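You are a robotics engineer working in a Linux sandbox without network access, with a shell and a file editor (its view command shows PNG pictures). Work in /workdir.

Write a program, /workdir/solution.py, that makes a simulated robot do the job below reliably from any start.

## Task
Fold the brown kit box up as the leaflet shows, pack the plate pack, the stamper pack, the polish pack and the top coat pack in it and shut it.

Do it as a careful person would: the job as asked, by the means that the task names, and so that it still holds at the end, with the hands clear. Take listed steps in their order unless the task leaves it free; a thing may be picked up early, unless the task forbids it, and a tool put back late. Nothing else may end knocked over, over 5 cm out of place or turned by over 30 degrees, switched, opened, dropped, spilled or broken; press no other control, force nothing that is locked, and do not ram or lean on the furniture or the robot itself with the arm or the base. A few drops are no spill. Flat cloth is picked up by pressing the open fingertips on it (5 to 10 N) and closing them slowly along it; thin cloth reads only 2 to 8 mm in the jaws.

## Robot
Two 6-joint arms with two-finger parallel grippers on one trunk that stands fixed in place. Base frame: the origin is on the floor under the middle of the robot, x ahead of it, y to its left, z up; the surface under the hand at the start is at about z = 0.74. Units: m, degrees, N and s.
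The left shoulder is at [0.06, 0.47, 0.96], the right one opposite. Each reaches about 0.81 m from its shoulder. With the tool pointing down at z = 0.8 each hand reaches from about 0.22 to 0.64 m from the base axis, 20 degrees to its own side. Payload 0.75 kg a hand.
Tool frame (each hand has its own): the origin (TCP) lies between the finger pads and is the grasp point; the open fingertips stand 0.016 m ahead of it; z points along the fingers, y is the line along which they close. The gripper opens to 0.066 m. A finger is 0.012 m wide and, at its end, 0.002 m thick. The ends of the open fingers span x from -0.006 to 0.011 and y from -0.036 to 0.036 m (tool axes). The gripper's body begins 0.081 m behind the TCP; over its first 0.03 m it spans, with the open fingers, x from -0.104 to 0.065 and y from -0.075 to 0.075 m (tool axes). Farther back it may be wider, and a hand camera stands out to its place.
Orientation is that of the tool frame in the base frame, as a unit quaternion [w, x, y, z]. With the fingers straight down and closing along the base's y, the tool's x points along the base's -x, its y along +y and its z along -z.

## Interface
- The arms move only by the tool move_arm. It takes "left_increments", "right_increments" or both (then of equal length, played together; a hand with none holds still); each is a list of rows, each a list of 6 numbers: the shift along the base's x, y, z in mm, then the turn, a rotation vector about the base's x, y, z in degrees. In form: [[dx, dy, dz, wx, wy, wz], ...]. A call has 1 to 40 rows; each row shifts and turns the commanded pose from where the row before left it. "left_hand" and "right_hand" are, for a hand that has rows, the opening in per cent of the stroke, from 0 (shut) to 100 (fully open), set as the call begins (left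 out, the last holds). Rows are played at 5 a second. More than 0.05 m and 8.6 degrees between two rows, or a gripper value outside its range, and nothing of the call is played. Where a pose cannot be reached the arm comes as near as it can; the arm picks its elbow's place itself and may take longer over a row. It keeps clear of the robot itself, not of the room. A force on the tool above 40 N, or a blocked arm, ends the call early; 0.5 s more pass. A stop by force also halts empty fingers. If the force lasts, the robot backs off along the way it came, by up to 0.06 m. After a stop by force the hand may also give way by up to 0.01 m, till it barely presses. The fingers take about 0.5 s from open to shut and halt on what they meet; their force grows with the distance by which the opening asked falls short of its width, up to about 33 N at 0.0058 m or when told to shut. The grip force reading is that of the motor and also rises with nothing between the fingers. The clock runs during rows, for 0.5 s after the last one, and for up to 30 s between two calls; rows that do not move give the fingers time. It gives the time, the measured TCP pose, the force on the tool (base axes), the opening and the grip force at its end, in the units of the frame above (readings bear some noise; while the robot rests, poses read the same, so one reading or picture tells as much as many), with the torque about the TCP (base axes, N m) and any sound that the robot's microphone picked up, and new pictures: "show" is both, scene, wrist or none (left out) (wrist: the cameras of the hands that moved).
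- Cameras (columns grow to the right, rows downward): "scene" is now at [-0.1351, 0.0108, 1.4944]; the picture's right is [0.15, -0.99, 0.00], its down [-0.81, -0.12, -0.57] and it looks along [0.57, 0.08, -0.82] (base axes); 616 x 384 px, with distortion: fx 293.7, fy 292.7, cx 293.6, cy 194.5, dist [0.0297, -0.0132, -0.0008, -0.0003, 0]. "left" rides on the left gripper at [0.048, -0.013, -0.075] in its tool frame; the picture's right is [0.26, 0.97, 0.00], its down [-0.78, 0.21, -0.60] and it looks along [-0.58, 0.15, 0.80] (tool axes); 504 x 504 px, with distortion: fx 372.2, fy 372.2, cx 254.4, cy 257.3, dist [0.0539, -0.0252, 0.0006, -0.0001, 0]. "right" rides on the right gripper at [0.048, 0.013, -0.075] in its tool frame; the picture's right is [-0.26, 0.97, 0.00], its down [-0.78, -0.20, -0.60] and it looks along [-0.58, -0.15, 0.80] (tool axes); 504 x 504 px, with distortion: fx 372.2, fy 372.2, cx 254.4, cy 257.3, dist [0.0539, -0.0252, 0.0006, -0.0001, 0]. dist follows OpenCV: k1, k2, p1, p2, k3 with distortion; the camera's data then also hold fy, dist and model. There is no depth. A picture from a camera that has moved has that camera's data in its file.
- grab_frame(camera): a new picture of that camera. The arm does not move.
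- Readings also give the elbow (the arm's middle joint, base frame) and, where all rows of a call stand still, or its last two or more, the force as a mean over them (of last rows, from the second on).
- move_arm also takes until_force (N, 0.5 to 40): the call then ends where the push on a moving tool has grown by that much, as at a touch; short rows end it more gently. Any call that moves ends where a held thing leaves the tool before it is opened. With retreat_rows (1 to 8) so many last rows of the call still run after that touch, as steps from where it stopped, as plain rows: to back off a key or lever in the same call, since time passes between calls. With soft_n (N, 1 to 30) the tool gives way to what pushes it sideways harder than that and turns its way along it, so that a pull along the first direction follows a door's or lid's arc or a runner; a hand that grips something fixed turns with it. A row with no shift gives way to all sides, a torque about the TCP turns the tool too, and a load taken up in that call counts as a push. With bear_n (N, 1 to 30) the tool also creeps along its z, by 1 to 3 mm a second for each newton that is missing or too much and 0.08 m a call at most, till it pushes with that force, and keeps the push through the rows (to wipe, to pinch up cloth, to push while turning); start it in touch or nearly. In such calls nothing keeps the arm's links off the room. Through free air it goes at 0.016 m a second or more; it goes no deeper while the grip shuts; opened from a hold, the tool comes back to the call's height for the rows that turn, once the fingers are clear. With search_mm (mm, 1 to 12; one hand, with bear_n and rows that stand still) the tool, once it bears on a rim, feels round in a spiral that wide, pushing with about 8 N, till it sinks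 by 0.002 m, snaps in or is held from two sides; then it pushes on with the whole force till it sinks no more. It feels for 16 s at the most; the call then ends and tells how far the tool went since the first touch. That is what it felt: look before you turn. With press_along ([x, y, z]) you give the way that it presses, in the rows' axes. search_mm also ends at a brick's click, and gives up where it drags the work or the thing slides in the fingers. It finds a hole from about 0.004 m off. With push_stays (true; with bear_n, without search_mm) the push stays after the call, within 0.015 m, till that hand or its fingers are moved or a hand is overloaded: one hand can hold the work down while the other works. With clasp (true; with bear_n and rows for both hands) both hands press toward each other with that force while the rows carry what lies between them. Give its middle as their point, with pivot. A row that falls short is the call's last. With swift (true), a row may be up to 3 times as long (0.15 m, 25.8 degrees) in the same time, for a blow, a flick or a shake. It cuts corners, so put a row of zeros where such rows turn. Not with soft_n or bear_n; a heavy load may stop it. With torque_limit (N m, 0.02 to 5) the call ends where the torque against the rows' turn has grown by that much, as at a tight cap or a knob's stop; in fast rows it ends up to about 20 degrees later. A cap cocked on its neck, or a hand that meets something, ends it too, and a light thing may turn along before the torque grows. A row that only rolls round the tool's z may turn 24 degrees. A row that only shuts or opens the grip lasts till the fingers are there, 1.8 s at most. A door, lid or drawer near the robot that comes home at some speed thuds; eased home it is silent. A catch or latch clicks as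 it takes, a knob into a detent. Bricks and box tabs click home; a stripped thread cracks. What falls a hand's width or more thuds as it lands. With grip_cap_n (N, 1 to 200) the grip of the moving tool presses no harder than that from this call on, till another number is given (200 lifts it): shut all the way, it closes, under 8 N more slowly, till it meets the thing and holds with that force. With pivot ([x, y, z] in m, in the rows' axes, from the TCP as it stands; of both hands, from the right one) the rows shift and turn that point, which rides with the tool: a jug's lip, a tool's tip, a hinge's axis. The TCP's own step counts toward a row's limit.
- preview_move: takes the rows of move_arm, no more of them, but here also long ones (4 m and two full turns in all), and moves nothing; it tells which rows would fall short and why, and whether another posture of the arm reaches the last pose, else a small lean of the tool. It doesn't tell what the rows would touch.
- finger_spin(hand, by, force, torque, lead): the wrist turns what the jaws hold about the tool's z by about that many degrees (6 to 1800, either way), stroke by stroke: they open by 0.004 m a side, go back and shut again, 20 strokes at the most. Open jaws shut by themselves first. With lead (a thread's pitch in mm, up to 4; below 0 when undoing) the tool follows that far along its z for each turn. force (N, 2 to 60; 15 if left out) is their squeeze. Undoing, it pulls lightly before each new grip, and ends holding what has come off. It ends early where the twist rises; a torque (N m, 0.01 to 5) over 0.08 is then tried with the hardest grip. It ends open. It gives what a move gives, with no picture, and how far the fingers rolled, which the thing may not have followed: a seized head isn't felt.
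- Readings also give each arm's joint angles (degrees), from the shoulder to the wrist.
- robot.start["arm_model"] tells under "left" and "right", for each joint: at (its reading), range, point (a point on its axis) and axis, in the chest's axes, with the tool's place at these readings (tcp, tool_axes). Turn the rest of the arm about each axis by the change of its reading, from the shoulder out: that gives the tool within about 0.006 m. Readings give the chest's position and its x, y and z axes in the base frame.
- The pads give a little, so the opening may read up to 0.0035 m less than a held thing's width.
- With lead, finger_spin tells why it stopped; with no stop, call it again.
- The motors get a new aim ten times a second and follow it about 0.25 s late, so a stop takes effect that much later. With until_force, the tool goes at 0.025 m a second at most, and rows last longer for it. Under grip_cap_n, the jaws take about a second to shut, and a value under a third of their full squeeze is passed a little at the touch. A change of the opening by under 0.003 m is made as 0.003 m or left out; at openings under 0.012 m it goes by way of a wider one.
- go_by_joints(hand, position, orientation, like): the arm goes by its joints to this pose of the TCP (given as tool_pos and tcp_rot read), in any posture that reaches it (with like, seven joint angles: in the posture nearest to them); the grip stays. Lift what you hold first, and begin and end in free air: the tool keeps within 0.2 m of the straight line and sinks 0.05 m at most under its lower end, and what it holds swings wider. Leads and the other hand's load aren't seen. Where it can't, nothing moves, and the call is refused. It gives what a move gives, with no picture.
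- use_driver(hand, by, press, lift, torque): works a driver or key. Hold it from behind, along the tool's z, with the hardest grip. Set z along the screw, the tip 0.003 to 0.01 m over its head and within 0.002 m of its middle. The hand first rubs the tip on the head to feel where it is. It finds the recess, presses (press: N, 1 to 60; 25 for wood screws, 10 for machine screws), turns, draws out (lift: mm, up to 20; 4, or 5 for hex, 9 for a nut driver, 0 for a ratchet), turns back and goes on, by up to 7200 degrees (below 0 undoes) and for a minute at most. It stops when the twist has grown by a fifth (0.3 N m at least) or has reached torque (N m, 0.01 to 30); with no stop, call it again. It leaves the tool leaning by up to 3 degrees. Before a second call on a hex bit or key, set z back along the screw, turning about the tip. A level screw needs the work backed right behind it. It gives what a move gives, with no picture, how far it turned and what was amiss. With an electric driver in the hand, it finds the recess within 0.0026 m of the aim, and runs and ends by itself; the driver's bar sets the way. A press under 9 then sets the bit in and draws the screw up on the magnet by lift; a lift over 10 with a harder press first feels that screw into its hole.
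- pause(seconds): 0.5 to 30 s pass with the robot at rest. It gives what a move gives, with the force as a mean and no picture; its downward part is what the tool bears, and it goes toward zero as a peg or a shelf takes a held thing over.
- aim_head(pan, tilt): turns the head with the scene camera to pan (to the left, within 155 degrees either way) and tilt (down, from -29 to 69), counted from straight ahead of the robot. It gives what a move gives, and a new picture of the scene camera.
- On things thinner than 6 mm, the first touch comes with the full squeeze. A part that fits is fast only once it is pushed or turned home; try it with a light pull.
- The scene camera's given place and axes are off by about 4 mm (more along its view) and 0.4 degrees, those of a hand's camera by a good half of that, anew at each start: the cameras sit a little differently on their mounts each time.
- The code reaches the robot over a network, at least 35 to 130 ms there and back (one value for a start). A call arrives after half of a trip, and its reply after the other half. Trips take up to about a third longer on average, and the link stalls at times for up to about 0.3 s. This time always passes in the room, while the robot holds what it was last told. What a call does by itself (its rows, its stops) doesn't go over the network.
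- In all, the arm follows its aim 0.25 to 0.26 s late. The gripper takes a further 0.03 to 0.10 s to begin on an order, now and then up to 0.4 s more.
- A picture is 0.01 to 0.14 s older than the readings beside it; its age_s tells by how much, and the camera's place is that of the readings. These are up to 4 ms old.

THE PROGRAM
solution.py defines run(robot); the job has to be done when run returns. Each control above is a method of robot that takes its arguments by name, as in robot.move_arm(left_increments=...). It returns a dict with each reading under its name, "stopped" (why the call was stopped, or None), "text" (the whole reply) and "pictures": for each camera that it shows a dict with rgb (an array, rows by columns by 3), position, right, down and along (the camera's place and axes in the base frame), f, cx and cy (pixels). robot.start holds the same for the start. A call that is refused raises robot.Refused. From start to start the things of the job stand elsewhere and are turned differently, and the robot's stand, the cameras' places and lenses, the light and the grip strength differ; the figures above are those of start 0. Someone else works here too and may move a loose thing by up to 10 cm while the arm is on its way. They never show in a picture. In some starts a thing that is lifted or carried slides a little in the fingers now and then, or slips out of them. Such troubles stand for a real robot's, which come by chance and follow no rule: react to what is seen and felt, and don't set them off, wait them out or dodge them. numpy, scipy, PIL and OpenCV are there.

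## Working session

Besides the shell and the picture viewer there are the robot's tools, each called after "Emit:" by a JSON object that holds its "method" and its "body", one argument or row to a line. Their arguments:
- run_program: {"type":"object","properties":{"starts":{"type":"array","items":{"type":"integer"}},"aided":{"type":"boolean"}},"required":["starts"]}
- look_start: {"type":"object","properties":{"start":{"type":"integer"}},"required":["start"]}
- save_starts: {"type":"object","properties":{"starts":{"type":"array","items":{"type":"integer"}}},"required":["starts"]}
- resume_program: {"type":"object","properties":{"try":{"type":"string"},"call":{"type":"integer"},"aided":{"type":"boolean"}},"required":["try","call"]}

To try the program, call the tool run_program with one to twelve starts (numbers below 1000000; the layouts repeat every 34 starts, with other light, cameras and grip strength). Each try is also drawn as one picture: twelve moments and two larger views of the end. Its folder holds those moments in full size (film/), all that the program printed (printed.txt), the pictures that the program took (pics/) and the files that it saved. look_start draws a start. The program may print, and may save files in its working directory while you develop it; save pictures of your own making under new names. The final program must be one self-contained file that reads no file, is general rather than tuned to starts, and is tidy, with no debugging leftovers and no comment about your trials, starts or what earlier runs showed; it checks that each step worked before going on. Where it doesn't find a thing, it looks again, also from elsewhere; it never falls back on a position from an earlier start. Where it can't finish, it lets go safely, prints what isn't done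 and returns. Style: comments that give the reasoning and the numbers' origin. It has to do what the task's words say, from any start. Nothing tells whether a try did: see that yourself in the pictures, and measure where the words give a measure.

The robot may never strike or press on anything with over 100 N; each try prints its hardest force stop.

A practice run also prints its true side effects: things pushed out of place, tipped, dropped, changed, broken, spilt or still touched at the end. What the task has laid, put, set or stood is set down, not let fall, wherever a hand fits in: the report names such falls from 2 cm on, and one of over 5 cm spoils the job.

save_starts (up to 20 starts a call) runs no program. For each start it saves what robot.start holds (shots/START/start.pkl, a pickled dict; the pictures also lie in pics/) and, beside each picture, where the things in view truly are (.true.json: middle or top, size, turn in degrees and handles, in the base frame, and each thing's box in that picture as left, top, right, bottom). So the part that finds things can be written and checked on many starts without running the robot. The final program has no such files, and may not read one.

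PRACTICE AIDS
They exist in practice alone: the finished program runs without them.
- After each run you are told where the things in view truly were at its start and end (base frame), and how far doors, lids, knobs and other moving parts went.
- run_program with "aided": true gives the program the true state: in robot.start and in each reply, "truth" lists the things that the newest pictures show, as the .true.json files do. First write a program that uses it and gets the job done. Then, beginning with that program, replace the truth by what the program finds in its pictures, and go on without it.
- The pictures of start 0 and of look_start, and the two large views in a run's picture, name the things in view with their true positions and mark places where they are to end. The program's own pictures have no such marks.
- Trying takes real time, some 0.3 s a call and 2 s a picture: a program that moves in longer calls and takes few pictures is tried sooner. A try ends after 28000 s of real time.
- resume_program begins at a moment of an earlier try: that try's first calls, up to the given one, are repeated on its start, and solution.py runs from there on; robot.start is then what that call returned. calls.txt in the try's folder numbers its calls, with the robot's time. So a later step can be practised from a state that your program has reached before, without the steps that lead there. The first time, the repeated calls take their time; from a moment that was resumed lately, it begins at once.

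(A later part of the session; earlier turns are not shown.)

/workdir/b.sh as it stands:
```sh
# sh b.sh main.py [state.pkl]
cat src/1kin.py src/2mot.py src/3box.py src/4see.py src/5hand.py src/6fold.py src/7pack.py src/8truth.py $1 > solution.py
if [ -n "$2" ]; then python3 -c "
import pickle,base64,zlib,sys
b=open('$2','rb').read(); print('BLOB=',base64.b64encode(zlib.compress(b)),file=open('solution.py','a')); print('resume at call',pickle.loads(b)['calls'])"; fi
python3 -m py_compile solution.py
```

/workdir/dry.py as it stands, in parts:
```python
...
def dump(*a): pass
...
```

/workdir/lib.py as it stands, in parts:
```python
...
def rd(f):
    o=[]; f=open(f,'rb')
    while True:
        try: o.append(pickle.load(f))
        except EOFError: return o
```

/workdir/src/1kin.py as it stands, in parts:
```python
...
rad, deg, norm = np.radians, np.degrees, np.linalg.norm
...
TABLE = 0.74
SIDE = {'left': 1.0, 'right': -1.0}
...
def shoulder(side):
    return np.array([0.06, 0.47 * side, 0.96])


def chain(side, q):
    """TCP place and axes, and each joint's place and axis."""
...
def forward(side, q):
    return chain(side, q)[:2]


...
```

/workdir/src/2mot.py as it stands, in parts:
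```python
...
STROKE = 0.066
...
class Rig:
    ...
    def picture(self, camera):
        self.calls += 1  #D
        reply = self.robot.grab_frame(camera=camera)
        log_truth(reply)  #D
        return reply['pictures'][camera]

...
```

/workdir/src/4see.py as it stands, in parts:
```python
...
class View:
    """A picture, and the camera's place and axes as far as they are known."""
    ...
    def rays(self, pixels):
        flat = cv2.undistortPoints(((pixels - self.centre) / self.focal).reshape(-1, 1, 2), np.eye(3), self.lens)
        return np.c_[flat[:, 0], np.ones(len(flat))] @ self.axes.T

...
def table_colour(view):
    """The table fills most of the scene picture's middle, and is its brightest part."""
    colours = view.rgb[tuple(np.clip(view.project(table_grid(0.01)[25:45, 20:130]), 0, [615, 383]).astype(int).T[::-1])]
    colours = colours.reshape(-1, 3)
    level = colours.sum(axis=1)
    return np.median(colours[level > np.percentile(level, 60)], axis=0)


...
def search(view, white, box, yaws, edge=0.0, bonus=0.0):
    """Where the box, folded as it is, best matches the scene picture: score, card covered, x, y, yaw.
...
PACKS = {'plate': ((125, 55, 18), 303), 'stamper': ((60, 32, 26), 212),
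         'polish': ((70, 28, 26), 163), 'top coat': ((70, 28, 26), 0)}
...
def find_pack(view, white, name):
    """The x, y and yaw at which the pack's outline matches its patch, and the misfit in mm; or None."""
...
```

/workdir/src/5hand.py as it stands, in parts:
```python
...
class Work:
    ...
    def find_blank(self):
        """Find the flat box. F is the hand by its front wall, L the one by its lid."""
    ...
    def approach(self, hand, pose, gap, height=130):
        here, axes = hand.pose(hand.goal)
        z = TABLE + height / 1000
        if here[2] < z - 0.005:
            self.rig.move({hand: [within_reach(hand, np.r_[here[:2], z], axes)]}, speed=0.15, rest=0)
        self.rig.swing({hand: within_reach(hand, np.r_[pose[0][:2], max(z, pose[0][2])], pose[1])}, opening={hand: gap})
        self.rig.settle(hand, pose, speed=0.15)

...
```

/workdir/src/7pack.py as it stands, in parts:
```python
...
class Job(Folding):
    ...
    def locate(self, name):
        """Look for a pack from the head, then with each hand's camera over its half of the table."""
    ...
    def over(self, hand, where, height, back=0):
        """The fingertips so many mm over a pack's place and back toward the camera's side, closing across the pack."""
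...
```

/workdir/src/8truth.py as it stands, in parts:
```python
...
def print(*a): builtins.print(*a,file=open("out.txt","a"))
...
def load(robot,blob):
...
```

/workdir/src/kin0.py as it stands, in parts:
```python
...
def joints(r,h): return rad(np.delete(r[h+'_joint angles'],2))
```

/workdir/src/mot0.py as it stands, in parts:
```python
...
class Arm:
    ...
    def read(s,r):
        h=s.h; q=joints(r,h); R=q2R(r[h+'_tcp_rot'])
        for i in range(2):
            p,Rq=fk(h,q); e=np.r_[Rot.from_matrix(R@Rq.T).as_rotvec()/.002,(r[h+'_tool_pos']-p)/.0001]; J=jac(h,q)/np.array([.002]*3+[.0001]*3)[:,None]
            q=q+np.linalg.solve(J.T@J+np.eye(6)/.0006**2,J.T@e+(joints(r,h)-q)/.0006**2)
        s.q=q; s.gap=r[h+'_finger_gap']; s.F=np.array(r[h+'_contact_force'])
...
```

```bash
cd /workdir && ls runs | tail -12; ls runs/072_start39 shots/5 shots/5/pics; head -40 runs/072_start39/out.txt | cut -c1-170; cat lib.py | head -60
```

```text
069_start33
069_start8
070_start27
071_start27
072_start36
072_start39
072_start42
072_start45
072_start48
072_start50
072_start58
072_start63
runs/072_start39:
calls.txt
film.png
find_blank.pkl
joints.pkl
out.txt
printed.txt
solution.py
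trace.txt

shots/5:
pics
start.pkl

shots/5/pics:
000_left.json
000_left.png
000_left.true.json
000_right.json
000_right.png
000_right.true.json
000_scene.json
000_scene.png
000_scene.true.json
25 36s SAVE find_blank  | 424 59 -37 / 418 61 -37
    32 left top coat [318.4 335.9] 52 mis 6.0 [14.4 13.9 -4.9]
    42 left top coat [317.9 335.3] 52 mis 5.8 [13.9 13.3 -4.6]
    52 left top coat [317.4 335.2] 52 mis 5.8 [13.4 13.2 -5.2]
    62 left top coat [317.7 335.6] 52 mis 5.9 [13.7 13.6 -4.7]
    72 left top coat [317.8 335.3] 52 mis 5.9 [13.8 13.3 -4.8]
    82 left top coat [318.1 335.7] 53 mis 6.0 [14.1 13.7 -4.2]
    93 left top coat [317.7 335.2] 52 mis 5.8 [13.7 13.2 -5.2]
    103 left top coat [318.  335.7] 52 mis 5.9 [14.  13.7 -4.5]
    113 left top coat [317.5 334.3] 53 mis 5.6 [13.5 12.3 -3.9]
    123 left top coat [318.  335.3] 52 mis 5.8 [14.  13.3 -4.6]
    133 left top coat [317.7 335.3] 52 mis 5.8 [13.7 13.3 -4.9]
    143 left top coat [317.5 334.9] 52 mis 5.7 [13.5 12.9 -4.9]
STUCK the top coat pack could not be set aside
147 stuck 
    161 left top coat [317.8 334. ] 52 mis 5.7 [13.8 12.  -4.8]
    171 left top coat [317.5 334.4] 52 mis 5.7 [13.5 12.4 -5.1]
    181 left top coat [318.  334.2] 52 mis 5.7 [14.  12.2 -4.7]
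    191 left top coat [318.  334.4] 52 mis 5.9 [14.  12.4 -4.6]
    201 left top coat [317.7 334.3] 52 mis 5.9 [13.7 12.3 -4.9]
    211 left top coat [318.  334.5] 52 mis 5.8 [14.  12.5 -4.6]
    221 left top coat [317.7 334.4] 52 mis 5.8 [13.7 12.4 -4.8]
    231 left top coat [317.8 334.2] 52 mis 5.8 [13.8 12.2 -5.2]
    241 left top coat [317.5 334.1] 52 mis 5.7 [13.5 12.1 -5. ]
    251 left top coat [317.9 334.3] 53 mis 5.8 [13.9 12.3 -4.3]
    261 left top coat [317.6 334.2] 52 mis 5.7 [13.6 12.2 -5.1]
    271 left top coat [317.9 334.3] 52 mis 5.8 [13.9 12.3 -5. ]
STUCK the top coat pack could not be set aside
275 stuck  | 424 58 -37 / 418 61 -37
    289 left top coat [317.6 334.1] 52 mis 5.8 [13.6 12.1 -5.1]
    299 left top coat [317.7 333.8] 52 mis 5.7 [13.7 11.8 -5. ]
    309 left top coat [317.8 333.9] 52 mis 5.8 [13.8 11.9 -4.8]
    319 left top coat [317.8 333.7] 52 mis 5.7 [13.8 11.7 -5.1]
    329 left top coat [317.9 333.1] 54 mis 5.7 [13.9 11.1 -3.1]
    340 left top coat [318.2 334.3] 52 mis 5.8 [14.2 12.3 -4.6]
    350 left top coat [317.9 333.6] 52 mis 5.8 [13.9 11.6 -4.7]
    360 left top coat [317.8 333.5] 52 mis 5.7 [13.8 11.5 -4.7]
    370 left top coat [317.7 333.6] 52 mis 5.7 [13.7 11.6 -4.9]
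    380 left top coat [317.6 333.2] 52 mis 5.6 [13.6 11.2 -4.9]
    390 left top coat [317.6 333.5] 52 mis 5.6 [13.6 11.5 -5.1]
import pickle,json,glob,time,sys,os
exec(''.join(open('/workdir/src/'+f).read() for f in ('1kin.py','2mot.py','3box.py','4see.py')))
np.set_printoptions(precision=1,suppress=True,linewidth=200)
def draw(view,box,scale=1):
    im=cv2.resize(np.clip(view.rgb[...,::-1],0,255).astype(np.uint8),None,fx=scale,fy=scale); pts,n=silhouette(box,view)
    px=view.project(box.world(np.vstack([box.on(k,f) for k,f in pts.items()]))); d,ok=card_edges(view,px,n,3)
    for p,o in zip(px,ok): cv2.circle(im,tuple(((p+.5)*scale).astype(int)),1,(0,255,0) if o else (0,0,255),-1)
    return im
def sheet(ims,cols,f='v/a.png',size=None):
    if size: ims=[cv2.resize(i,size,interpolation=cv2.INTER_AREA) for i in ims]
    ims=ims+[ims[0]*0]*(-len(ims)%cols); cv2.imwrite('/workdir/'+f,np.vstack([np.hstack(ims[i:i+cols]) for i in range(0,len(ims),cols)]))
def rd(f):
    o=[]; f=open(f,'rb')
    while True:
        try: o.append(pickle.load(f))
        except EOFError: return o
```

Emit:
{"method": "look_start", "body": {
  "start": 39
}}

```text
clock: 0.0
left_tool_pos: [0.3765, 0.1814, 1.0078]
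left_tcp_rot: [-0.007, 0.001, 1.0, 0.008]
left_contact_force: [-0.6, -0.1, 0.9]
left_wrist_torque: [0.0, 0.03, 0.03]
left_finger_gap: 0.0661
left_finger_force: 0.1
left_joint angles: [42.4, 14.7, 0.0, 80.6, -0.1, 85.9, 42.2]
left_elbow: [0.1589, 0.3799, 1.235]
right_tool_pos: [0.4099, -0.2041, 0.9668]
right_tcp_rot: [-0.009, -0.004, 1.0, -0.005]
right_contact_force: [-0.7, 0.8, 0.6]
right_wrist_torque: [0.0, -0.02, 0.02]
right_finger_gap: 0.0661
right_finger_force: 0.1
right_joint angles: [37.2, 18.1, 0.0, 83.4, 0.1, 79.7, 36.7]
right_elbow: [0.179, -0.3799, 1.2269]
chest position: [-0.0, 0.0001, 0.96]
chest axes: [[1.0, 0.0, 0.0], [0.0, 1.0, 0.0], [0.0, 0.0, 1.0]]
head pan, tilt: [-8.2, 44.9]
pictures: runs/073_start39/pics/000_scene.png, runs/073_start39/pics/000_right.png, runs/073_start39/pics/000_left.png
```

View /workdir/runs/073_start39/pics/000_scene.png

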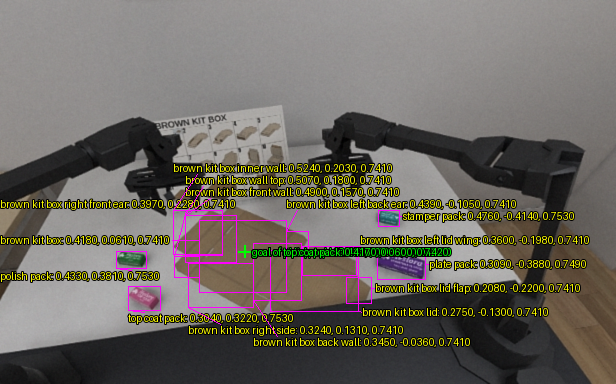

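```bash
cd /workdir && cat shots/5/pics/000_scene.true.json | python3 -c "
import json,sys
d=json.load(sys.stdin)
for t in (d if isinstance(d,list) else d.get('things',d)):
    print(str(t)[:220])
" | grep -v 'brown kit box '
```

```text
{'name': 'brown kit box', 'centre': [0.418, 0.061, 0.741], 'size': [0.182, 0.189, 0.002], 'yaw': 143.0, 'tilt': 0, 'foot_top_z': [0.74, 0.742], 'box': [262, 178, 336, 237]}
{'name': 'plate pack', 'centre': [0.309, -0.388, 0.749], 'size': [0.125, 0.055, 0.018], 'yaw': -119.0, 'tilt': 0, 'foot_top_z': [0.74, 0.758], 'box': [414, 229, 463, 266]}
{'name': 'stamper pack', 'centre': [0.476, -0.414, 0.753], 'size': [0.06, 0.032, 0.026], 'yaw': 65.0, 'tilt': 0, 'foot_top_z': [0.74, 0.766], 'box': [425, 195, 449, 213]}
{'name': 'polish pack', 'centre': [0.433, 0.381, 0.753], 'size': [0.07, 0.028, 0.026], 'yaw': -107.0, 'tilt': 0, 'foot_top_z': [0.74, 0.766], 'box': [202, 182, 223, 198]}
{'name': 'top coat pack', 'centre': [0.304, 0.322, 0.753], 'size': [0.07, 0.028, 0.026], 'yaw': -123.0, 'tilt': 0, 'foot_top_z': [0.74, 0.766], 'box': [207, 211, 228, 232]}
```

```bash
cd /workdir && cat > src/9f.py <<'E'
def run(robot):
    job = Job(robot)
    job.find_blank()
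    where = job.locate('top coat')
    hand = job.rig.hands['left']
    job.approach(hand, job.over(hand, where, 110, 70), STROKE)
    view = job.survey.view('left', job.rig.picture('left'))[0]
    dump(job, 'top coat', view)
    print(find_pack(view, job.white, 'top coat'))
E
sh b.sh src/9f.py
```

```text
(no output)
```

Emit:
{"method": "run_program", "body": {
  "starts": [39],
  "aided": true
}}

```text
start 39: the program ran to its end; ended at 41 s after 27 calls; force stops 0; side effects: none; picture: runs/074_start39/film.png
truly, at the start (base frame, m): brown kit box middle [0.418, 0.061, 0.741], turned 143.0 degrees; plate pack middle [0.309, -0.388, 0.749], turned -119.0 degrees; brown kit box inside top [0.417, 0.06, 0.742], turned 143.0 degrees; stamper pack middle [0.476, -0.414, 0.753], turned 65.0 degrees; polish pack middle [0.433, 0.381, 0.753], turned -107.0 degrees; top coat pack middle [0.304, 0.322, 0.753], turned -123.0 degrees; brown kit box left lid wing middle [0.36, -0.198, 0.741], turned to 0.0 degrees (shut 90.0, open 0.0); brown kit box left back ear middle [0.439, -0.105, 0.741], turned to 0.0 degrees (shut 90.0, open 0.0); brown kit box lid middle [0.275, -0.13, 0.741], turned to 0.0 degrees (shut 90.0, open 0.0); brown kit box right front ear middle [0.397, 0.228, 0.741], turned to -0.0 degrees (shut 90.0, open 0.0); brown kit box right side middle [0.324, 0.131, 0.741], turned to 0.0 degrees (shut 90.0, open 0.0); brown kit box back wall middle [0.345, -0.036, 0.741], turned to -0.0 degrees (shut 90.0, open 0.0); brown kit box front wall middle [0.49, 0.157, 0.741], turned to -0.0 degrees (shut 90.0, open 0.0); brown kit box wall top middle [0.507, 0.18, 0.741], turned to -0.0 degrees (shut 90.0, open 0.0); brown kit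 box lid flap middle [0.208, -0.22, 0.741], turned to 0.0 degrees (shut 90.0, open 0.0); brown kit box inner wall middle [0.524, 0.203, 0.741], turned to -0.0 degrees (shut 90.0, open 0.0)
truly, at the end (base frame, m): brown kit box middle [0.418, 0.061, 0.741], turned 143.0 degrees; plate pack middle [0.309, -0.388, 0.749], turned -119.0 degrees; brown kit box inside top [0.417, 0.06, 0.742], turned 143.0 degrees; stamper pack middle [0.476, -0.414, 0.753], turned 65.0 degrees; polish pack middle [0.433, 0.381, 0.753], turned -107.0 degrees; top coat pack middle [0.304, 0.322, 0.753], turned -123.0 degrees; brown kit box right front ear middle [0.397, 0.228, 0.741], turned to -0.0 degrees (shut 90.0, open 0.0); brown kit box right side middle [0.324, 0.131, 0.741], turned to 0.0 degrees (shut 90.0, open 0.0); brown kit box inner wall middle [0.524, 0.203, 0.741], turned to -0.0 degrees (shut 90.0, open 0.0); brown kit box wall top middle [0.507, 0.18, 0.741], turned to -0.0 degrees (shut 90.0, open 0.0); brown kit box front wall middle [0.49, 0.157, 0.741], turned to -0.0 degrees (shut 90.0, open 0.0); brown kit box right back ear middle [0.252, 0.034, 0.741], turned to 0.0 degrees (shut 90.0, open 0.0); brown kit box lid flap middle [0.208, -0.22, 0.741], turned to 0.0 degrees (shut 90.0, open 0.0); brown kit box left front ear middle [0.584, 0.088, 0.741], turned to -0.0 degrees (shut 90.0, open 0.0); brown kit box left lid wing middle [0.36, -0.198, 0.741], turned to 0.0 degrees (shut 90.0, open 0.0); brown kit box back wall middle [0.345, -0.036, 0.741], turned to -0.0 degrees (shut 90.0, open 0.0)
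truly, parts that move: brown kit box left lid wing turns from 90 (shut) to 0 (open) degrees: 0 at the start, 0 to 0 on the way, 0 at the end; brown kit box left back ear turns from 90 (shut) to 0 (open) degrees: 0 at the start, 0 to 0 on the way, 0 at the end; brown kit box lid turns from 90 (shut) to 0 (open) degrees: 0 at the start, 0 to 0 on the way, 0 at the end; brown kit box right front ear turns from 90 (shut) to 0 (open) degrees: -0 at the start, -0 to -0 on the way, -0 at the end; brown kit box right side turns from 90 (shut) to 0 (open) degrees: 0 at the start, 0 to 0 on the way, 0 at the end; brown kit box back wall turns from 90 (shut) to 0 (open) degrees: -0 at the start, -0 to -0 on the way, -0 at the end; brown kit box front wall turns from 90 (shut) to 0 (open) degrees: -0 at the start, -0 to -0 on the way, -0 at the end; brown kit box wall top turns from 90 (shut) to 0 (open) degrees: -0 at the start, -0 to -0 on the way, -0 at the end
```

```bash
cd /workdir && cat runs/074_start39/out.txt; ls runs/074_start39/pics | tail -3; cp runs/074_start39/pics/$(ls runs/074_start39/pics | grep png | tail -1) v/a.png
```

```text
(array([0.3, 0.3, 0.9]), np.float64(5.7194679230783))
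026_scene.png
030_left.json
030_left.png
```

View /workdir/v/a.png

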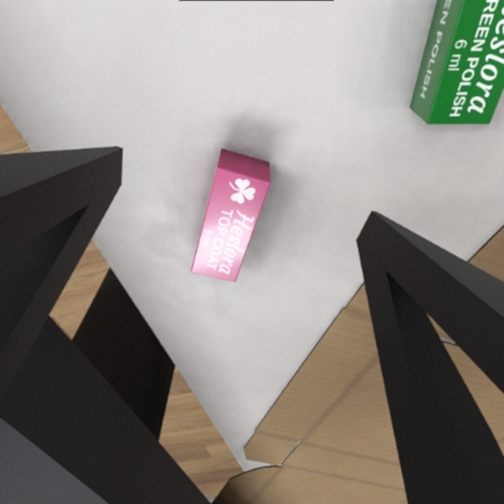

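```bash
cd /workdir && cat > t10.py <<'E'
from lib import *
old=pack_pixels
def new(view, white, name):
    red, green, blue = np.moveaxis(np.log(view.rgb / white), -1, 0)
    colour = (red - green + 1.155j * ((red + green) / 2 - blue)) * np.exp(-1j * rad(PACKS[name][1]))
    strength = (np.abs(colour) * (np.abs(np.angle(colour)) < rad(24)) * (view.level > 0.16 * white.mean())).astype(np.float32)
    mask = strength > np.clip(0.5 * cv2.dilate(strength, np.ones((7, 7))), LOW, 0.3)
    mask = cv2.morphologyEx(mask.astype(np.uint8), cv2.MORPH_OPEN, np.ones((2, 2)))
    count, labels = cv2.connectedComponents(cv2.dilate(mask, np.ones((7, 7))))
    best = np.zeros((0, 2))
    for label in np.unique(labels[(strength > 0.3) & (mask > 0)]):
        patch = (labels == label) & (mask > 0)
        pixels = np.argwhere(patch)[:, ::-1] - 0.5
        ray = view.rays(pixels.mean(axis=0))[0]
        x, y, _ = view.place + ray * (TABLE + 0.012 - view.place[2]) / ray[2]
        if ray[2] < 0 and 0.15 < x < 0.85 and abs(y) < 0.75 and len(pixels) > len(best) and np.sum(strength[patch] > 0.3) > 12:
            best = pixels
    return best
name,v,b,ta,white=rd('runs/074_start39/dump.pkl')[0]
view=View.__new__(View); view.__dict__.update(v); view.rgb=view.rgb.astype(np.float32); view.level=view.rgb.mean(2)
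for LOW in (.3,.15,.12,.1,.08):
    pack_pixels=new; f=find_pack(view,white,name); print(LOW,f[0][:2]*1000,deg(f[0][2]).round(),round(f[1],2))
res={}
for s in range(36):
    st=pickle.load(open(f'shots/{s}/start.pkl','rb')); white=table_colour(View(st['pictures']['scene']))
    for cam in ('scene','left','right'):
        view=View(st['pictures'][cam]); tr=json.load(open(f'shots/{s}/pics/000_{cam}.true.json')); tr={t['name']:t for t in (tr if isinstance(tr,list) else tr['things'])}
        for n in PACKS:
            t=tr.get(n+' pack')
            for LOW in (.3,.15,.1):
                f=find_pack(view,white,n)
                if f is None or f[1]>(3.5 if cam=='scene' else 2.5): res.setdefault((cam=='scene',LOW),[]).append((s,n,None if not t else -1)); continue
                res.setdefault((cam=='scene',LOW),[]).append((s,n,(norm(f[0][:2]-t['centre'][:2])*1000,abs((deg(f[0][2])-t['yaw']+90)%180-90),f[1]) if t else 'false'))
for k,r in res.items():
    ok=np.array([x[2] for x in r if isinstance(x[2],tuple)])
    print(k,len(ok),'miss',sum(x[2]==-1 for x in r),'false',[x[:2] for x in r if x[2]=='false'],np.median(ok,0),np.percentile(ok,95,0),ok.max(0))
E
python3 t10.py
```

```text
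0.3 [317.9 335. ] 53.0 5.8
0.15 [317.9 335. ] 53.0 5.8
0.12 [317.9 335. ] 53.0 5.8
0.1 [317.9 335. ] 53.0 5.8
0.08 [317.9 335. ] 53.0 5.8
(True, 0.3) 138 miss 6 false [] [6.4 1.2 1.4] [16.6  4.8  2.3] [23.9 16.9  2.7]
(True, 0.15) 138 miss 6 false [] [6.4 1.2 1.4] [16.6  4.8  2.3] [23.9 16.9  2.7]
(True, 0.1) 138 miss 6 false [] [6.4 1.2 1.4] [16.6  4.8  2.3] [23.9 16.9  2.7]
(False, 0.3) 48 miss 240 false [] [17.8  2.   0.7] [44.   5.7  2.1] [61.8 10.4  2.5]
(False, 0.15) 48 miss 240 false [] [17.8  2.   0.7] [44.   5.7  2.1] [61.8 10.4  2.5]
(False, 0.1) 48 miss 240 false [] [17.8  2.   0.7] [44.   5.7  2.1] [61.8 10.4  2.5]<string>:663: RuntimeWarning: divide by zero encountered in log
<string>:664: RuntimeWarning: invalid value encountered in multiply
```

```bash
cd /workdir && sed -i 's/^from lib import \*/from lib import *\nimport lib/; s/pack_pixels=new;/lib.pack_pixels=new;/; s/astype(np.float32); view.level/astype(np.float32)+.5; view.level/' t10.py && python3 t10.py
```

```text
0.3 [317.9 335. ] 53.0 5.8
0.15 [310.  320.4] 57.0 0.32
0.12 [309.9 320.4] 57.0 0.35
0.1 [309.9 320.4] 57.0 0.36
0.08 [309.9 320.4] 57.0 0.36
(True, 0.3) 138 miss 6 false [] [6.4 1.2 1.4] [16.6  4.8  2.3] [23.9 16.9  2.7]
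(True, 0.15) 139 miss 5 false [] [6.  1.1 1.4] [16.7  4.9  2.1] [23.9 16.9  2.8]
(True, 0.1) 139 miss 5 false [] [6.  1.1 1.4] [16.7  4.9  2.1] [23.9 16.9  2.8]
(False, 0.3) 48 miss 240 false [] [17.8  2.   0.7] [44.   5.7  2.1] [61.8 10.4  2.5]
(False, 0.15) 48 miss 240 false [] [17.8  2.2  0.7] [44.   6.   2.1] [62.  10.6  2.5]
(False, 0.1) 48 miss 240 false [] [17.8  2.2  0.7] [44.   6.   2.1] [62.  10.6  2.5]
```

```bash
cd /workdir && for s in 36 42 45 48 50 58 63; do echo == $s; awk '/SAVE flap/,/SAVE pack_all/' runs/072_start$s/out.txt | cut -c1-130; done; python3 - <<'E'
import json
for s in range(34):
    tr={t['name']:t for t in json.load(open(f'/workdir/shots/{s}/pics/000_scene.true.json'))}
    print(s,''.join('L' if tr[n+' pack']['centre'][1]>0 else 'R' for n in ('plate','stamper','polish','top coat')),end='; ')
E
```

```text
== 36
949 1325s SAVE flap flap=70/66
999 packed plate [  0. -31.  10.] yaw -2 t0 lid=0/-2 | 388 2 -1 / 379 -2 -1
1030 packed stamper [-47.  46.  14.] yaw 89 t0  | 387 3 -1 / 378 -2 -1
1063 packed polish [45. 39. 14.] yaw 89 t0 
1093 packed top coat [-3. 38. 14.] yaw 89 t0 
1103 1524s SAVE pack_all 
== 42
782 1104s SAVE flap flap=70/67 | 375 132 -1 / 365 132 0
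833 packed plate [  0. -31.  10.] yaw -179 t0 back=0/2? lid=0/-2 | 360 3 1 / 350 -1 1
865 packed stamper [-49.  39.  14.] yaw -89 t0  | 361 3 1 / 350 -1 1
894 packed polish [45. 40. 14.] yaw 91 t0 
924 packed top coat [ 0. 38. 14.] yaw 91 t0 
934 1302s SAVE pack_all  | 362 3 1 / 350 -1 1
== 45
929 1303s SAVE flap flap=70/67 | 403 139 -1 / 393 137 -1
981 packed plate [ -5. -28.  10.] yaw 0 t0 back=0/2? lid=0/-2 | 387 7 -0 / 382 3 0
1014 packed stamper [-49.  46.  14.] yaw -90 t0  | 385 8 0 / 379 4 1
1042 packed polish [41. 38. 14.] yaw -90 t0  | 384 8 0 / 379 4 1
1073 packed top coat [-3. 31. 23.] yaw -89 t16 
    1079 scene polish [435.7  42.5] 92 mis 3.3 [15.7  0.5  1.5]
1083 1511s SAVE pack_all  | 385 8 0 / 379 4 1
== 48
810 1132s SAVE flap flap=70/68
    841 right plate [ 553.3 -538.2] 179 mis 1.2 [ 6.3 -5.2 -0.9]
862 packed plate [ -7. -30.  10.] yaw -1 t0 lid=0/-2 | 387 2 -1 / 385 3 -1
891 packed stamper [-48.  38.  14.] yaw -91 t0 ns=90? | 385 4 -0 / 382 5 0
924 packed polish [40. 40. 14.] yaw 90 t0  | 384 4 -0 / 382 5 0
957 packed top coat [-5. 39. 14.] yaw 90 t0  | 384 4 0 / 381 5 0
967 1335s SAVE pack_all 
== 50
927 1277s SAVE flap flap=70/65 | 380 130 -1 / 359 131 0
973 packed plate [  1. -30.  10.] yaw 1 t0 lid=0/-2 | 359 10 0 / 341 7 1
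1000 packed stamper [-47.  41.  14.] yaw 92 t0 
    1030 scene polish [406.1  45.4] 92 mis 2.9 [19.1 -1.6  0.8]
1031 packed polish [46. 40. 14.] yaw -89 t0  | 360 10 0 / 341 7 1
1064 packed top coat [-1. 40. 14.] yaw -90 t0 
    1070 scene polish [408.1  45.5] 91 mis 3.2 [21.1 -1.5  0.3]
1074 1468s SAVE pack_all  | 361 10 0 / 341 7 1
== 58
830 1205s SAVE flap flap=70/68
    863 right plate [ 483.2 -540.6] -1 mis 1.8 [11.2 -2.6 -1.1]
883 packed plate [ -4. -27.  10.] yaw -179 t0  | 361 3 0 / 351 0 0
STUCK something is in the way of the right hand
905 stuck  | 361 4 0 / 351 0 0
948 packed polish [45. 36. 23.] yaw -90 t15  | 362 4 0 / 351 0 0
    956 left top coat [473.4 620.5] 76 mis 5.5 [-9.6  2.5 74.8]
993 packed top coat [-1. 40. 14.] yaw -90 t0 
    999 scene polish [419.4  35.4] 98 mis 3.0 [19.4 -0.6  9.2]
1003 1431s SAVE pack_all  | 363 4 0 / 351 0 0
== 63
1280 1803s SAVE flap flap=70/68 | 396 -126 5 / 385 -127 5
1335 packed plate [ -3. -35.  10.] yaw -179 t0 lid=0/-2 | 382 -3 2 / 376 -2 1
1369 packed stamper [-49.  38.  14.] yaw -88 t0  | 375 -4 1 / 370 -2 1
1404 packed polish [44. 35. 14.] yaw -89 t0 
1436 packed top coat [-2. 35. 14.] yaw -89 t0 
1446 2023s SAVE pack_all  | 376 -4 1 / 370 -2 1Traceback (most recent call last):
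  File "<stdin>", line 3, in <module>
TypeError: string indices must be integers, not 'str'
```

```bash
cd /workdir && python3 tr.py 072_start58 884 900 r | cut -c1-150; cat tr.py; python3 - <<'E'
import json
for s in range(34):
    d=json.load(open(f'/workdir/shots/{s}/pics/000_scene.true.json'))
    tr={t['name']:t for t in d['things']}
    print(s,''.join(('L' if tr[n+' pack']['centre'][1]>0 else 'R') if n+' pack' in tr else '?' for n in ('plate','stamper','polish','top coat')),end='; ')
E
```

```text
886 r 271,-535,869 g1,-2,1 F1,1,3 o66
887 r 272,-536,849 g1,-1,1 F2,2,4 o66
889 r 322,-542,803 g0,2,2 F-9,0,2 o66
890 r 322,-541,804 g-1,0,1 F-7,0,0 o66
892 r 345,-540,778 g1,0,0 F-7,0,2 o56
893 r 346,-540,752 g0,0,0 F2,-1,4 o56
894 r 346,-539,750 g1,-1,2 F2,0,3 o31
895 r 348,-541,765 g-2,0,-1 F-2,0,-7 o31
896 r 348,-540,824 g-1,0,0 F-1,1,-7 o31
897 r 312,41,825 g2,0,-1 F-10,-20,-1 o31
898 r 311,40,823 g4,2,1 F1,2,3 o31
899 r 313,42,825 g2,-1,-1 F3,6,2 o31
# python3 tr.py run a b [l|r] : compact trace
import sys,glob,re
d=glob.glob('runs/'+sys.argv[1]+'*')[0]; a,b=int(sys.argv[2]),int(sys.argv[3]); w=sys.argv[4] if len(sys.argv)>4 else 'lr'
for l in open(d+'/trace.txt'):
    n=int(l.split()[0])
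    if a<=n<=b:
        o=[str(n)]
        for h,p,g,u,F,gap in re.findall(r'([lr]) \[(.*?)\] g\[(.*?)\] p\[(.*?)\] f\[.*?\] F\[(.*?)\] gap(\S+)',l):
            f=lambda s:','.join('%.0f'%float(x) for x in s.replace(',',' ').split())
            if h in w: o.append(f'{h} {f(p)} g{f(g)} p{f(u)} F{f(F)} o{float(gap):.0f}')
        print(' '.join(o).replace('-0,','0,').replace('-0 ','0 ').replace(' p0,0,0',''))
0 RRLL; 1 RRLL; 2 RRLL; 3 RRLL; 4 RRLL; 5 RRLL; 6 RRLL; 7 RRLL; 8 RRLL; 9 RRLL; 10 RRLL; 11 RRLL; 12 RRLL; 13 RRLL; 14 RRLL; 15 RRLL; 16 RRLL; 17 RRLL; 18 RRLL; 19 RRLL; 20 RRLL; 21 RRLL; 22 RRLL; 23 RRLL; 24 RRLL; 25 RRLL; 26 RRLL; 27 RRLL; 28 RRLL; 29 RRLL; 30 RRLL; 31 RRLL; 32 RRLL; 33 RRLL; 
```

```bash
cd /workdir && python3 tr.py 072_start58 901 912 r | cut -c1-150; grep -n '' runs/072_start58/calls.txt | sed -n 900,906p | cut -c1-220;  grep -A3 -B3 'in the way' runs/072_start58/out.txt
```

```text
901 r 314,43,769 g1,-2,-8 F1,2,3 o31
902 r 314,44,768 g0,-2,-7 F1,3,0 o40
903 r 316,47,784 g-1,-5,-11 F8,16,-4 o40
904 r 313,42,883 g2,-1,-13 F-2,-5,-5 o40
908 r 313,43,884 g0,0,-1 F-2,-5,-5 o40
909 r 313,43,884 g0,0,-1 F-2,-4,-5 o40
910 r 314,45,897 g-1,-2,-14 F9,18,0 o40
911 r 272,-522,998 g-2,2,-8 F6,-3,4 o66
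900:900 1306.2 s grab_frame
901:901 1309.4 s move_arm
902:902 1311.6 s move_arm
903:903 1312.6 s move_arm
904:904 1314.2 s move_arm
905:905 1314.3 s grab_frame
906:906 1314.5 s grab_frame
830 1205s SAVE flap flap=70/68
    863 right plate [ 483.2 -540.6] -1 mis 1.8 [11.2 -2.6 -1.1]
883 packed plate [ -4. -27.  10.] yaw -179 t0  | 361 3 0 / 351 0 0
STUCK something is in the way of the right hand
905 stuck  | 361 4 0 / 351 0 0
948 packed polish [45. 36. 23.] yaw -90 t15  | 362 4 0 / 351 0 0
    956 left top coat [473.4 620.5] 76 mis 5.5 [-9.6  2.5 74.8]
```

```bash
cd /workdir && python3 - <<'E'
from lib import *
J=rd('runs/072_start58/joints.pkl'); calls=[int(l.split()[0]) for l in open('runs/072_start58/trace.txt')]
for c,j in zip(calls,J):
    if 893<=c<=925:
        n,q,order,goal,head,push,F,T,hang=j[1]
        print(c,deg(q),'q-goal',deg(q-goal),'q-order-hang',deg(q-order-hang),'head',head[:3])
E
```

```text
893 [-13.4  16.7 133.4  -0.9  31.1 -11.7] q-goal [ 0.1  0.  -0.1 -0.2  0.3  0. ] q-order-hang [-0.2 -0.8 -0.2 -0.3 -0.5  0.2] head [1. 1. 1.]
894 [-13.4  17.  133.4  -0.5  31.  -12.2] q-goal [ 0.1  0.3 -0.1  0.2  0.2 -0.5] q-order-hang [-0.2 -0.4 -0.2  0.1 -0.6 -0.3] head [1. 1. 1.]
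895 [-13.4  14.6 132.7  -0.9  33.9 -11.8] q-goal [ 0.1  0.2 -0.6 -0.2  0.7 -0.1] q-order-hang [-0.2  0.4  0.4 -0.3 -0.1  0.1] head [ 1. -1. -1.]
896 [-13.4   4.6 130.6  -0.6  45.9 -11.9] q-goal [ 0.1  0.3 -0.3  0.1  0.2 -0.2] q-order-hang [-0.2  0.6  0.7 -0.1 -0.6 -0. ] head [ 1. -1. -1.]
897 [ 64.6  51.7  49.5  -0.8  78.7 -24.2] q-goal [ 0.2  0.2 -0.6 -0.   1.   0.3] q-order-hang [-0.1 -0.8  0.2 -0.1  0.4  0.3] head [ 1.  1. -1.]
898 [ 64.5  51.   51.2  -0.6  77.3 -24.7] q-goal [ 0.2 -0.5  1.2  0.1 -0.4 -0.2] q-order-hang [ 0.  -1.4  0.5  0.  -0.4  0. ] head [1. 1. 1.]
899 [ 64.5  51.   50.9  -0.8  77.  -24.7] q-goal [ 0.2 -0.6  0.8 -0.  -0.7 -0.2] q-order-hang [-0.  -1.4  0.9 -0.1 -0.9 -0.1] head [1. 1. 1.]
901 [ 64.5  55.2  53.9  -0.8  69.5 -24.7] q-goal [ 0.2 -1.1  0.6 -0.  -0.2 -0.2] q-order-hang [-0.  -1.9  1.2 -0.1 -0.9 -0.2] head [1. 1. 1.]
902 [ 64.5  55.2  53.9  -0.9  69.3 -24.7] q-goal [ 0.2 -1.1  0.6 -0.1 -0.4 -0.2] q-order-hang [ 0.  -1.9  1.2 -0.2 -1.1 -0.2] head [1. 1. 1.]
903 [ 64.5  54.2  52.8  -0.9  70.8 -24.5] q-goal [ 0.2 -1.  -0.2 -0.1 -0.3 -0. ] q-order-hang [ 0.  -0.1  1.5 -0.2 -0.9 -0. ] head [ 1. -1. -1.]
904 [ 64.6  48.   45.5  -0.8  84.7 -24.6] q-goal [ 0.2 -1.7  0.7 -0.1 -0.1 -0.1] q-order-hang [ 0.  -0.8  2.4 -0.1 -0.8 -0.1] head [ 1. -1. -1.]
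908 [ 64.6  48.   45.4  -0.9  84.7 -24.6] q-goal [ 0.  -0.  -0.1 -0.1 -0.   0. ] q-order-hang [ 0.1 -0.8  2.3 -0.2 -0.8 -0.1] head [ 1. -1. -1.]
909 [ 64.6  47.9  45.4  -0.9  84.7 -24.6] q-goal [ 0.  -0.1 -0.1 -0.1 -0.   0. ] q-order-hang [ 0.  -0.8  2.3 -0.2 -0.8 -0.1] head [ 1. -1. -1.]
910 [ 64.6  46.6  45.4  -0.8  84.6 -24.5] q-goal [ 0.  -1.4 -0.1  0.  -0.1  0.1] q-order-hang [-0.2 -0.5  1.5 -0.1 -0.8  0.1] head [ 1. -1. -1.]
911 [-13.5 -27.1 124.6  -0.8  82.4 -12. ] q-goal [-0.4 -0.7 -1.  -0.   0.5 -0.2] q-order-hang [-0.2 -0.2 -0.5 -0.1 -0.1 -0.2] head [-1. -1.  1.]
919 [-13.4 -27.1 124.7  -0.9  82.4 -11.9] q-goal [-0.3 -0.7 -0.9 -0.2  0.5 -0.1] q-order-hang [-0.1 -0.2 -0.4 -0.2 -0.1 -0.1] head [-1. -1.  1.]
920 [-13.4 -27.2 124.7  -0.9  82.4 -11.9] q-goal [-0.4 -0.7 -0.9 -0.2  0.6 -0.1] q-order-hang [-0.2 -0.2 -0.4 -0.3 -0.1 -0.1] head [-1. -1.  1.]
921 [-13.4 -27.2 124.7  -0.9  82.4 -11.9] q-goal [-0.3 -0.7 -0.9 -0.2  0.5 -0.1] q-order-hang [-0.1 -0.3 -0.3 -0.3 -0.1 -0.1] head [-1. -1.  1.]
923 [-13.4 -27.2 124.7  -0.9  82.4 -11.9] q-goal [-0.3 -0.7 -0.9 -0.2  0.5 -0.1] q-order-hang [-0.1 -0.3 -0.3 -0.3 -0.1 -0.1] head [-1. -1.  1.]
924 [-13.4 -27.2 124.7  -0.9  82.4 -11.9] q-goal [-0.4 -0.7 -0.9 -0.2  0.5 -0.1] q-order-hang [-0.1 -0.3 -0.3 -0.3 -0.1 -0.1] head [-1. -1.  1.]
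925 [-13.4 -27.2 124.8  -0.9  82.4 -11.8] q-goal [-0.3 -0.7 -0.8 -0.2  0.5  0. ] q-order-hang [-0.1 -0.3 -0.3 -0.2 -0.1 -0. ] head [-1. -1.  1.]
```

```bash
cd /workdir && python3 - <<'E'
from lib import *
for s in (36,42,45,48,50,58,63):
    d=f'runs/072_start{s}/'
    J=rd(d+'joints.pkl'); calls=[int(l.split()[0]) for l in open(d+'trace.txt')]
    a=[int(l.split()[0]) for l in open(d+'out.txt') if 'packed plate' in l][0]
    print(s)
    for c,j in zip(calls,J):
        n,q,order,goal,head,push,F,T,hang=j[1]
        r=norm((chain(-1,q)[2][3]-shoulder(-1))[:2]); db=rad([0.2,0.14+1.3*r,.55,0,0,0])
        if a<c<a+32 and deg(q[0])>50:
            print(' ',c,deg(q[1:3]),'res',deg(q-order-hang+db*head)[[1,2,4]],'dz %.0f'%((forward(-1,q)[0]-forward(-1,goal)[0])[2]*1000),end=';')
    print()
E
```

```text
36
  1015 [49.2 54.6] res [-0.8  1.4 -0.7] dz -1;  1016 [50.1 53.1] res [-0.3  0.8  0.1] dz -2;  1017 [49.7 53.7] res [-0.7  1.3 -0.2] dz -1;  1019 [55.4 55.2] res [-0.1  0.4  0.3] dz -2;  1020 [55.4 55.7] res [-0.3  0.8 -0. ] dz -1;  1021 [55.6 55.7] res [-0.4  0.8  0.1] dz -1;  1022 [55.7 56. ] res [-0.6  1.1 -0.3] dz 1;  1023 [55.8 56. ] res [-0.8  1.  -0.1] dz 3;  1024 [55.8 56.1] res [-0.8  1.1 -0.3] dz 3;  1025 [54.6 55.9] res [-0.8  1.1 -0.3] dz 3;  1026 [47.7 48.2] res [-0.5  0.9 -0.6] dz 1;
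42
  850 [49.7 53.7] res [-0.1 -0.1  0.2] dz 0;  851 [50.  53.6] res [ 0.  -0.   0.5] dz -2;  852 [50.  53.6] res [0.  0.2 0.3] dz -2;  854 [54.7 56.5] res [-0.2  0.4  0.3] dz -0;  855 [55.1 56.6] res [-0.1  0.5  0.4] dz -1;  856 [55.5 56.6] res [-0.1  0.4  0.5] dz -2;  857 [55.6 56.6] res [-0.3  0.4  0.6] dz 0;  858 [55.6 56.7] res [-0.5  0.5  0.6] dz 3;  859 [55.5 57.3] res [-0.6  1.1 -0.3] dz 0;  860 [54.3 57.2] res [-0.7  1.1 -0.3] dz 1;  861 [47.2 48.9] res [-0.6  0.3 -0. ] dz 4;
45
  999 [50.6 52.1] res [-0.4  0.5 -0. ] dz -1;  1000 [51.6 50.4] res [ 0.1 -0.3  0.4] dz -2;  1001 [51.5 51.4] res [0.1 0.6 0. ] dz -6;  1003 [56.1 53.9] res [-0.2  0.7  0.3] dz -2;  1004 [56.3 53.9] res [-0.3  0.6  0.4] dz -1;  1005 [56.6 53.9] res [-0.3  0.6  0.5] dz -1;  1006 [56.7 54. ] res [-0.5  0.7  0.2] dz 1;  1007 [56.8 54. ] res [-0.7  0.7  0.1] dz 3;  1008 [56.8 54.1] res [-0.7  0.8 -0.1] dz 3;  1009 [56.3 52.9] res [ 0.  -0.3  0.6] dz 1;  1010 [49.1 45.9] res [-0.2  0.5 -0.2] dz -0;
48
  877 [51.8 49.2] res [-0.   0.4 -0.3] dz 3;  878 [52.4 48.6] res [ 0.3 -0.1  0. ] dz 0;  880 [57.  52.4] res [ 0.2  0.3 -0.1] dz -2;  881 [57.2 52.5] res [ 0.1  0.4 -0.1] dz -1;  882 [57.3 52.7] res [-0.1  0.5 -0.4] dz -1;  883 [57.4 52.8] res [-0.3  0.6 -0.4] dz 1;  884 [57.5 52.8] res [-0.5  0.6 -0.2] dz 3;  885 [58.1 52.8] res [ 0.1  0.5 -0.2] dz -3;  886 [57. 52.] res [ 0.1 -0.1 -0.1] dz 0;  887 [49.7 44.8] res [-0.5  1.1 -0.7] dz 0;
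50
  988 [47.8 57.1] res [-1.   1.2 -0.3] dz -3;  989 [48.4 56.3] res [-0.8  1.5  0. ] dz -5;  990 [48.1 56.1] res [-1.1  1.8 -0.7] dz -0;  992 [53.8 57.3] res [-0.5  0.8  0.3] dz 1;  993 [53.9 57.3] res [-0.7  0.8  0.2] dz 3;  994 [53.9 57.5] res [-0.7  1.1 -0.2] dz 1;  995 [53.  56.6] res [-0.5  0.3  0.3] dz 3;  996 [45.9 50.4] res [-0.8  0.9 -0.3] dz 4;
58
  897 [51.7 49.5] res [ 0.1 -0.3  0.4] dz 1;  898 [51.  51.2] res [-0.5  1.1 -0.4] dz -1;  899 [51.  50.9] res [-0.5  1.5 -0.9] dz 1;  901 [55.2 53.9] res [-1.   1.7 -0.9] dz 8;  902 [55.2 53.9] res [-1.   1.7 -1.1] dz 7;  903 [54.2 52.8] res [-1.   0.9 -0.9] dz 11;  904 [48.  45.5] res [-1.6  1.8 -0.8] dz 13;  908 [48.  45.4] res [-1.6  1.7 -0.8] dz 1;  909 [47.9 45.4] res [-1.7  1.7 -0.8] dz 1;  910 [46.6 45.4] res [-1.3  1.  -0.8] dz 14;
63
  1355 [51.4 50.5] res [ 0.2 -0.3  0.2] dz -1;  1357 [56.2 53.7] res [ 0.2 -0.   0.2] dz -1;  1358 [56.7 53.7] res [ 0.5 -0.1  0.3] dz -4;  1359 [56.8 53.7] res [ 0.3 -0.1  0.2] dz -2;  1360 [57.1 53.7] res [ 0.2 -0.1  0.4] dz -1;  1361 [57.2 53.7] res [-0.  -0.1  0.5] dz 1;  1362 [57.2 53.7] res [-0.3 -0.1  0.7] dz 4;  1363 [58.  53.6] res [ 0.5 -0.2  0.9] dz -4;  1364 [56.4 53.6] res [ 0.1 -0.2  0.1] dz -0;  1365 [49.  45.4] res [ 0.1 -0.7  0.8] dz 3;
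```

```bash
cd /workdir && python3 - <<'E'
from lib import *
R=[]
for s in (36,42,45,48,50,58,63):
    d=f'runs/072_start{s}/'
    J=rd(d+'joints.pkl'); last={}
    for j in J:
        for n,q,order,goal,head,push,F,T,hang in j:
            sd=SIDE[n]; r=norm((chain(sd,q)[2][3]-shoulder(sd))[:2]); db=rad([0.2,0.14+1.3*r,.55,0,0,0])
            p=last.get(n); last[n]=q
            if p is None or push.any() or forward(sd,q)[0][2]<.80 or min(abs(deg(q-p)[1:3]))<1: continue
            R.append([s,sd,deg(q[2]),*deg(q-order-hang+db*head)[[1,2]],(forward(sd,q)[0]-forward(sd,goal)[0])[2]*1000])
R=np.array(R)
for a,b in ((24,40),(40,50),(50,60),(60,70),(70,85),(85,100),(100,120),(120,170)):
    m=(R[:,2]>=a)&(R[:,2]<b); print(a,m.sum(),R[m,3:].mean(0).round(2).tolist(),R[m,3:].std(0).round(2).tolist(),np.corrcoef(R[m,3],R[m,4])[0,1].round(2),np.abs(R[m,5]).max().round(1))
E
```

```text
<stdin>:14: RuntimeWarning: Mean of empty slice.
numpy/_core/_methods.py:136: RuntimeWarning: invalid value encountered in divide
  ret = um.true_divide(
numpy/_core/_methods.py:222: RuntimeWarning: Degrees of freedom <= 0 for slice
  ret = _var(a, axis=axis, dtype=dtype, out=out, ddof=ddof,
numpy/_core/_methods.py:180: RuntimeWarning: invalid value encountered in divide
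  arrmean = um.true_divide(arrmean, div, out=arrmean,
numpy/_core/_methods.py:211: RuntimeWarning: invalid value encountered in divide
  ret = um.true_divide(
numpy/lib/_function_base_impl.py:571: RuntimeWarning: Mean of empty slice.
  avg = a.mean(axis, **keepdims_kw)
numpy/lib/_function_base_impl.py:3057: RuntimeWarning: Degrees of freedom <= 0 for slice
  c = cov(x, y, rowvar, dtype=dtype)
numpy/lib/_function_base_impl.py:2914: RuntimeWarning: divide by zero encountered in divide
  c *= np.true_divide(1, fact)
numpy/lib/_function_base_impl.py:2914: RuntimeWarning: invalid value encountered in multiply
  c *= np.true_divide(1, fact)
Traceback (most recent call last):
  File "<stdin>", line 14, in <module>
ValueError: zero-size array to reduction operation maximum which has no identity
```

```bash
cd /workdir && cat > t11.py <<'E'
from lib import *
R=[]
for d in sys.argv[1:]:
    J=rd(d+'/joints.pkl'); last={}
    for j in J:
        for n,q,order,goal,head,push,F,T,hang in j:
            sd=SIDE[n]; r=norm((chain(sd,q)[2][3]-shoulder(sd))[:2]); db=rad([0.2,0.14+1.3*r,.55,0,0,0])
            p=last.get(n); last[n]=q
            if p is None or push.any() or forward(sd,q)[0][2]<.80 or min(abs(deg(q-p)[1:3]))<1: continue
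            R.append([0,sd,deg(q[2]),*deg(q-order-hang+db*head)[[1,2]],(forward(sd,q)[0]-forward(sd,goal)[0])[2]*1000])
R=np.array(R)
for a,b in ((24,50),(50,60),(60,70),(70,85),(85,100),(100,120),(120,170)):
    m=(R[:,2]>=a)&(R[:,2]<b); print(a,m.sum(),R[m,3:].mean(0).round(2).tolist(),R[m,3:].std(0).round(2).tolist(),np.corrcoef(R[m,3],R[m,4])[0,1].round(2),np.abs(R[m,5]).max().round(1))
E
python3 t11.py runs/072_start*
```

```text
24 36 [-0.31, 0.55, 1.12] [0.51, 0.96, 2.85] -0.92 12.8
50 64 [-0.13, 0.16, 0.26] [0.45, 0.82, 2.17] -0.89 5.4
60 140 [-0.1, 0.18, -0.1] [0.39, 0.67, 2.25] -0.86 6.1
70 242 [-0.13, 0.25, -0.15] [0.32, 0.51, 2.1] -0.78 6.8
85 219 [-0.11, 0.16, 0.05] [0.32, 0.46, 1.75] -0.77 5.6
100 281 [-0.12, 0.09, -0.02] [0.35, 0.39, 1.82] -0.61 10.6
120 508 [-0.18, -0.04, 0.17] [0.31, 0.4, 1.92] -0.33 9.5
```

```bash
cd /workdir && cat > t12.py <<'E'
import sys,re,glob
for d in sys.argv[1:]:
    try: L=open(d+'/out.txt').read().split('\n')
    except: continue
    o={}; 
    for l in L:
        m=re.search(r'measured (far side|near side|near wing|far wing|flap)',l)
        if m: o[m.group(1)]=o.get(m.group(1),0)+1
        if ' pried' in l: k='front' if 'SAVE front_wall' not in '\n'.join(L[:L.index(l)]) else 'flap0'; o[k]=o.get(k,0)+1
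    print(d[5:],' '.join(f'{k}:{v}' for k,v in o.items()))
E
python3 t12.py runs/069* runs/072*; awk '$1>900 && $1<1250' runs/072_start63/pry.txt | cut -c1-170 | head -30
```

```text
069_start11 far side:1 near side:1 front:1 flap0:1 near wing:1
069_start14 far side:1 near side:1 front:1 flap0:1 near wing:1 far wing:2 flap:1
069_start2 far side:1 near side:1 front:1
069_start24 far side:1 near side:1 front:1 flap0:1 near wing:1 far wing:2 flap:1
069_start27 far side:1 near side:1 front:1 flap0:1 near wing:1 far wing:1 flap:1
069_start31 far side:1 near side:1 front:1 flap0:4 near wing:1 far wing:2 flap:1
069_start33 far side:1 near side:3 front:1 flap0:1 near wing:1 far wing:1 flap:1
069_start8 far side:1 near side:1 front:1 flap0:1 near wing:1 far wing:1 flap:1
072_start36 far side:2 near side:1 front:1 flap0:1 near wing:1 far wing:5 flap:1
072_start39 
072_start42 far side:1 near side:1 front:1 flap0:2 near wing:1 far wing:1 flap:1
072_start45 far side:1 near side:2 front:1 flap0:2 near wing:2 far wing:3 flap:1
072_start48 far side:1 near side:1 front:1 flap0:2 near wing:1 far wing:2 flap:1
072_start50 far side:1 near side:1 front:1 flap0:5 near wing:1 far wing:1 flap:1
072_start58 far side:1 near side:1 front:1 flap0:1 near wing:1 far wing:3 flap:1
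072_start63 far side:2 near side:1 front:1 flap0:2 near wing:1 far wing:10 flap:1
910 pry 2.7,1.9 3.0,2.0 3.0,2.1 3.1,2.1 3.2,2.1 3.6,2.1 3.5,3.5
911 pry 27.7,34.4
937 pry -0.6,2.0 0.3,2.1 0.7,2.2 0.7,2.4 0.8,2.4 0.9,2.8 0.9,3.4 1.0,4.8
946 pry 0.6,2.1 1.9,2.1 2.2,2.1 2.3,2.1 2.5,2.2 2.6,2.9
947 pry 24.1,34.5
977 pry 0.0,2.3 0.2,2.3 0.2,2.2 0.3,2.3 0.3,2.5 0.3,2.5 0.4,2.5 0.3,2.5 0.4,2.6 0.5,2.6 0.7,3.5 0.7,4.3
986 pry 1.1,2.0 2.4,2.2 2.6,2.2 3.1,2.3 3.2,2.2 3.5,2.9
987 pry 29.2,33.1
1010 pry 0.5,2.2 0.6,2.3 0.7,2.2 0.7,2.2 1.1,3.2 1.3,4.2
1017 pry 1.8,2.3 2.4,2.1 2.5,2.2 2.7,2.6
1018 pry 28.2,31.4
1125 pry -4.1,2.1 -1.3,1.9 -1.3,1.9 -1.2,2.0 -1.1,2.1 -1.1,2.2 -1.0,2.6 -0.6,3.1 -0.7,3.7
1132 pry -0.7,3.3 -0.7,3.8
1133 pry 19.0,34.3
1157 pry 0.4,2.1 0.7,2.1 0.9,2.2 0.9,2.2 0.9,2.2 1.1,2.6 1.0,3.8
1165 pry 1.4,2.0 2.9,2.0 3.1,2.0 3.2,2.0 3.4,3.3
1166 pry 25.0,33.2
1186 pry 0.6,3.4
1198 pry -0.6,1.9 0.6,2.0 1.1,2.1 1.3,2.2 1.3,2.8 1.3,3.1 1.4,3.3 1.8,3.8 2.0,5.3
1203 pry 1.8,2.1 1.9,2.2
1204 pry 26.1,30.8
1227 pry 0.0,2.0 0.4,2.0 0.5,2.0 0.5,2.8 1.0,4.9
1233 pry 1.2,2.2 1.5,2.3 2.0,2.4
1234 pry 17.1,32.7
```

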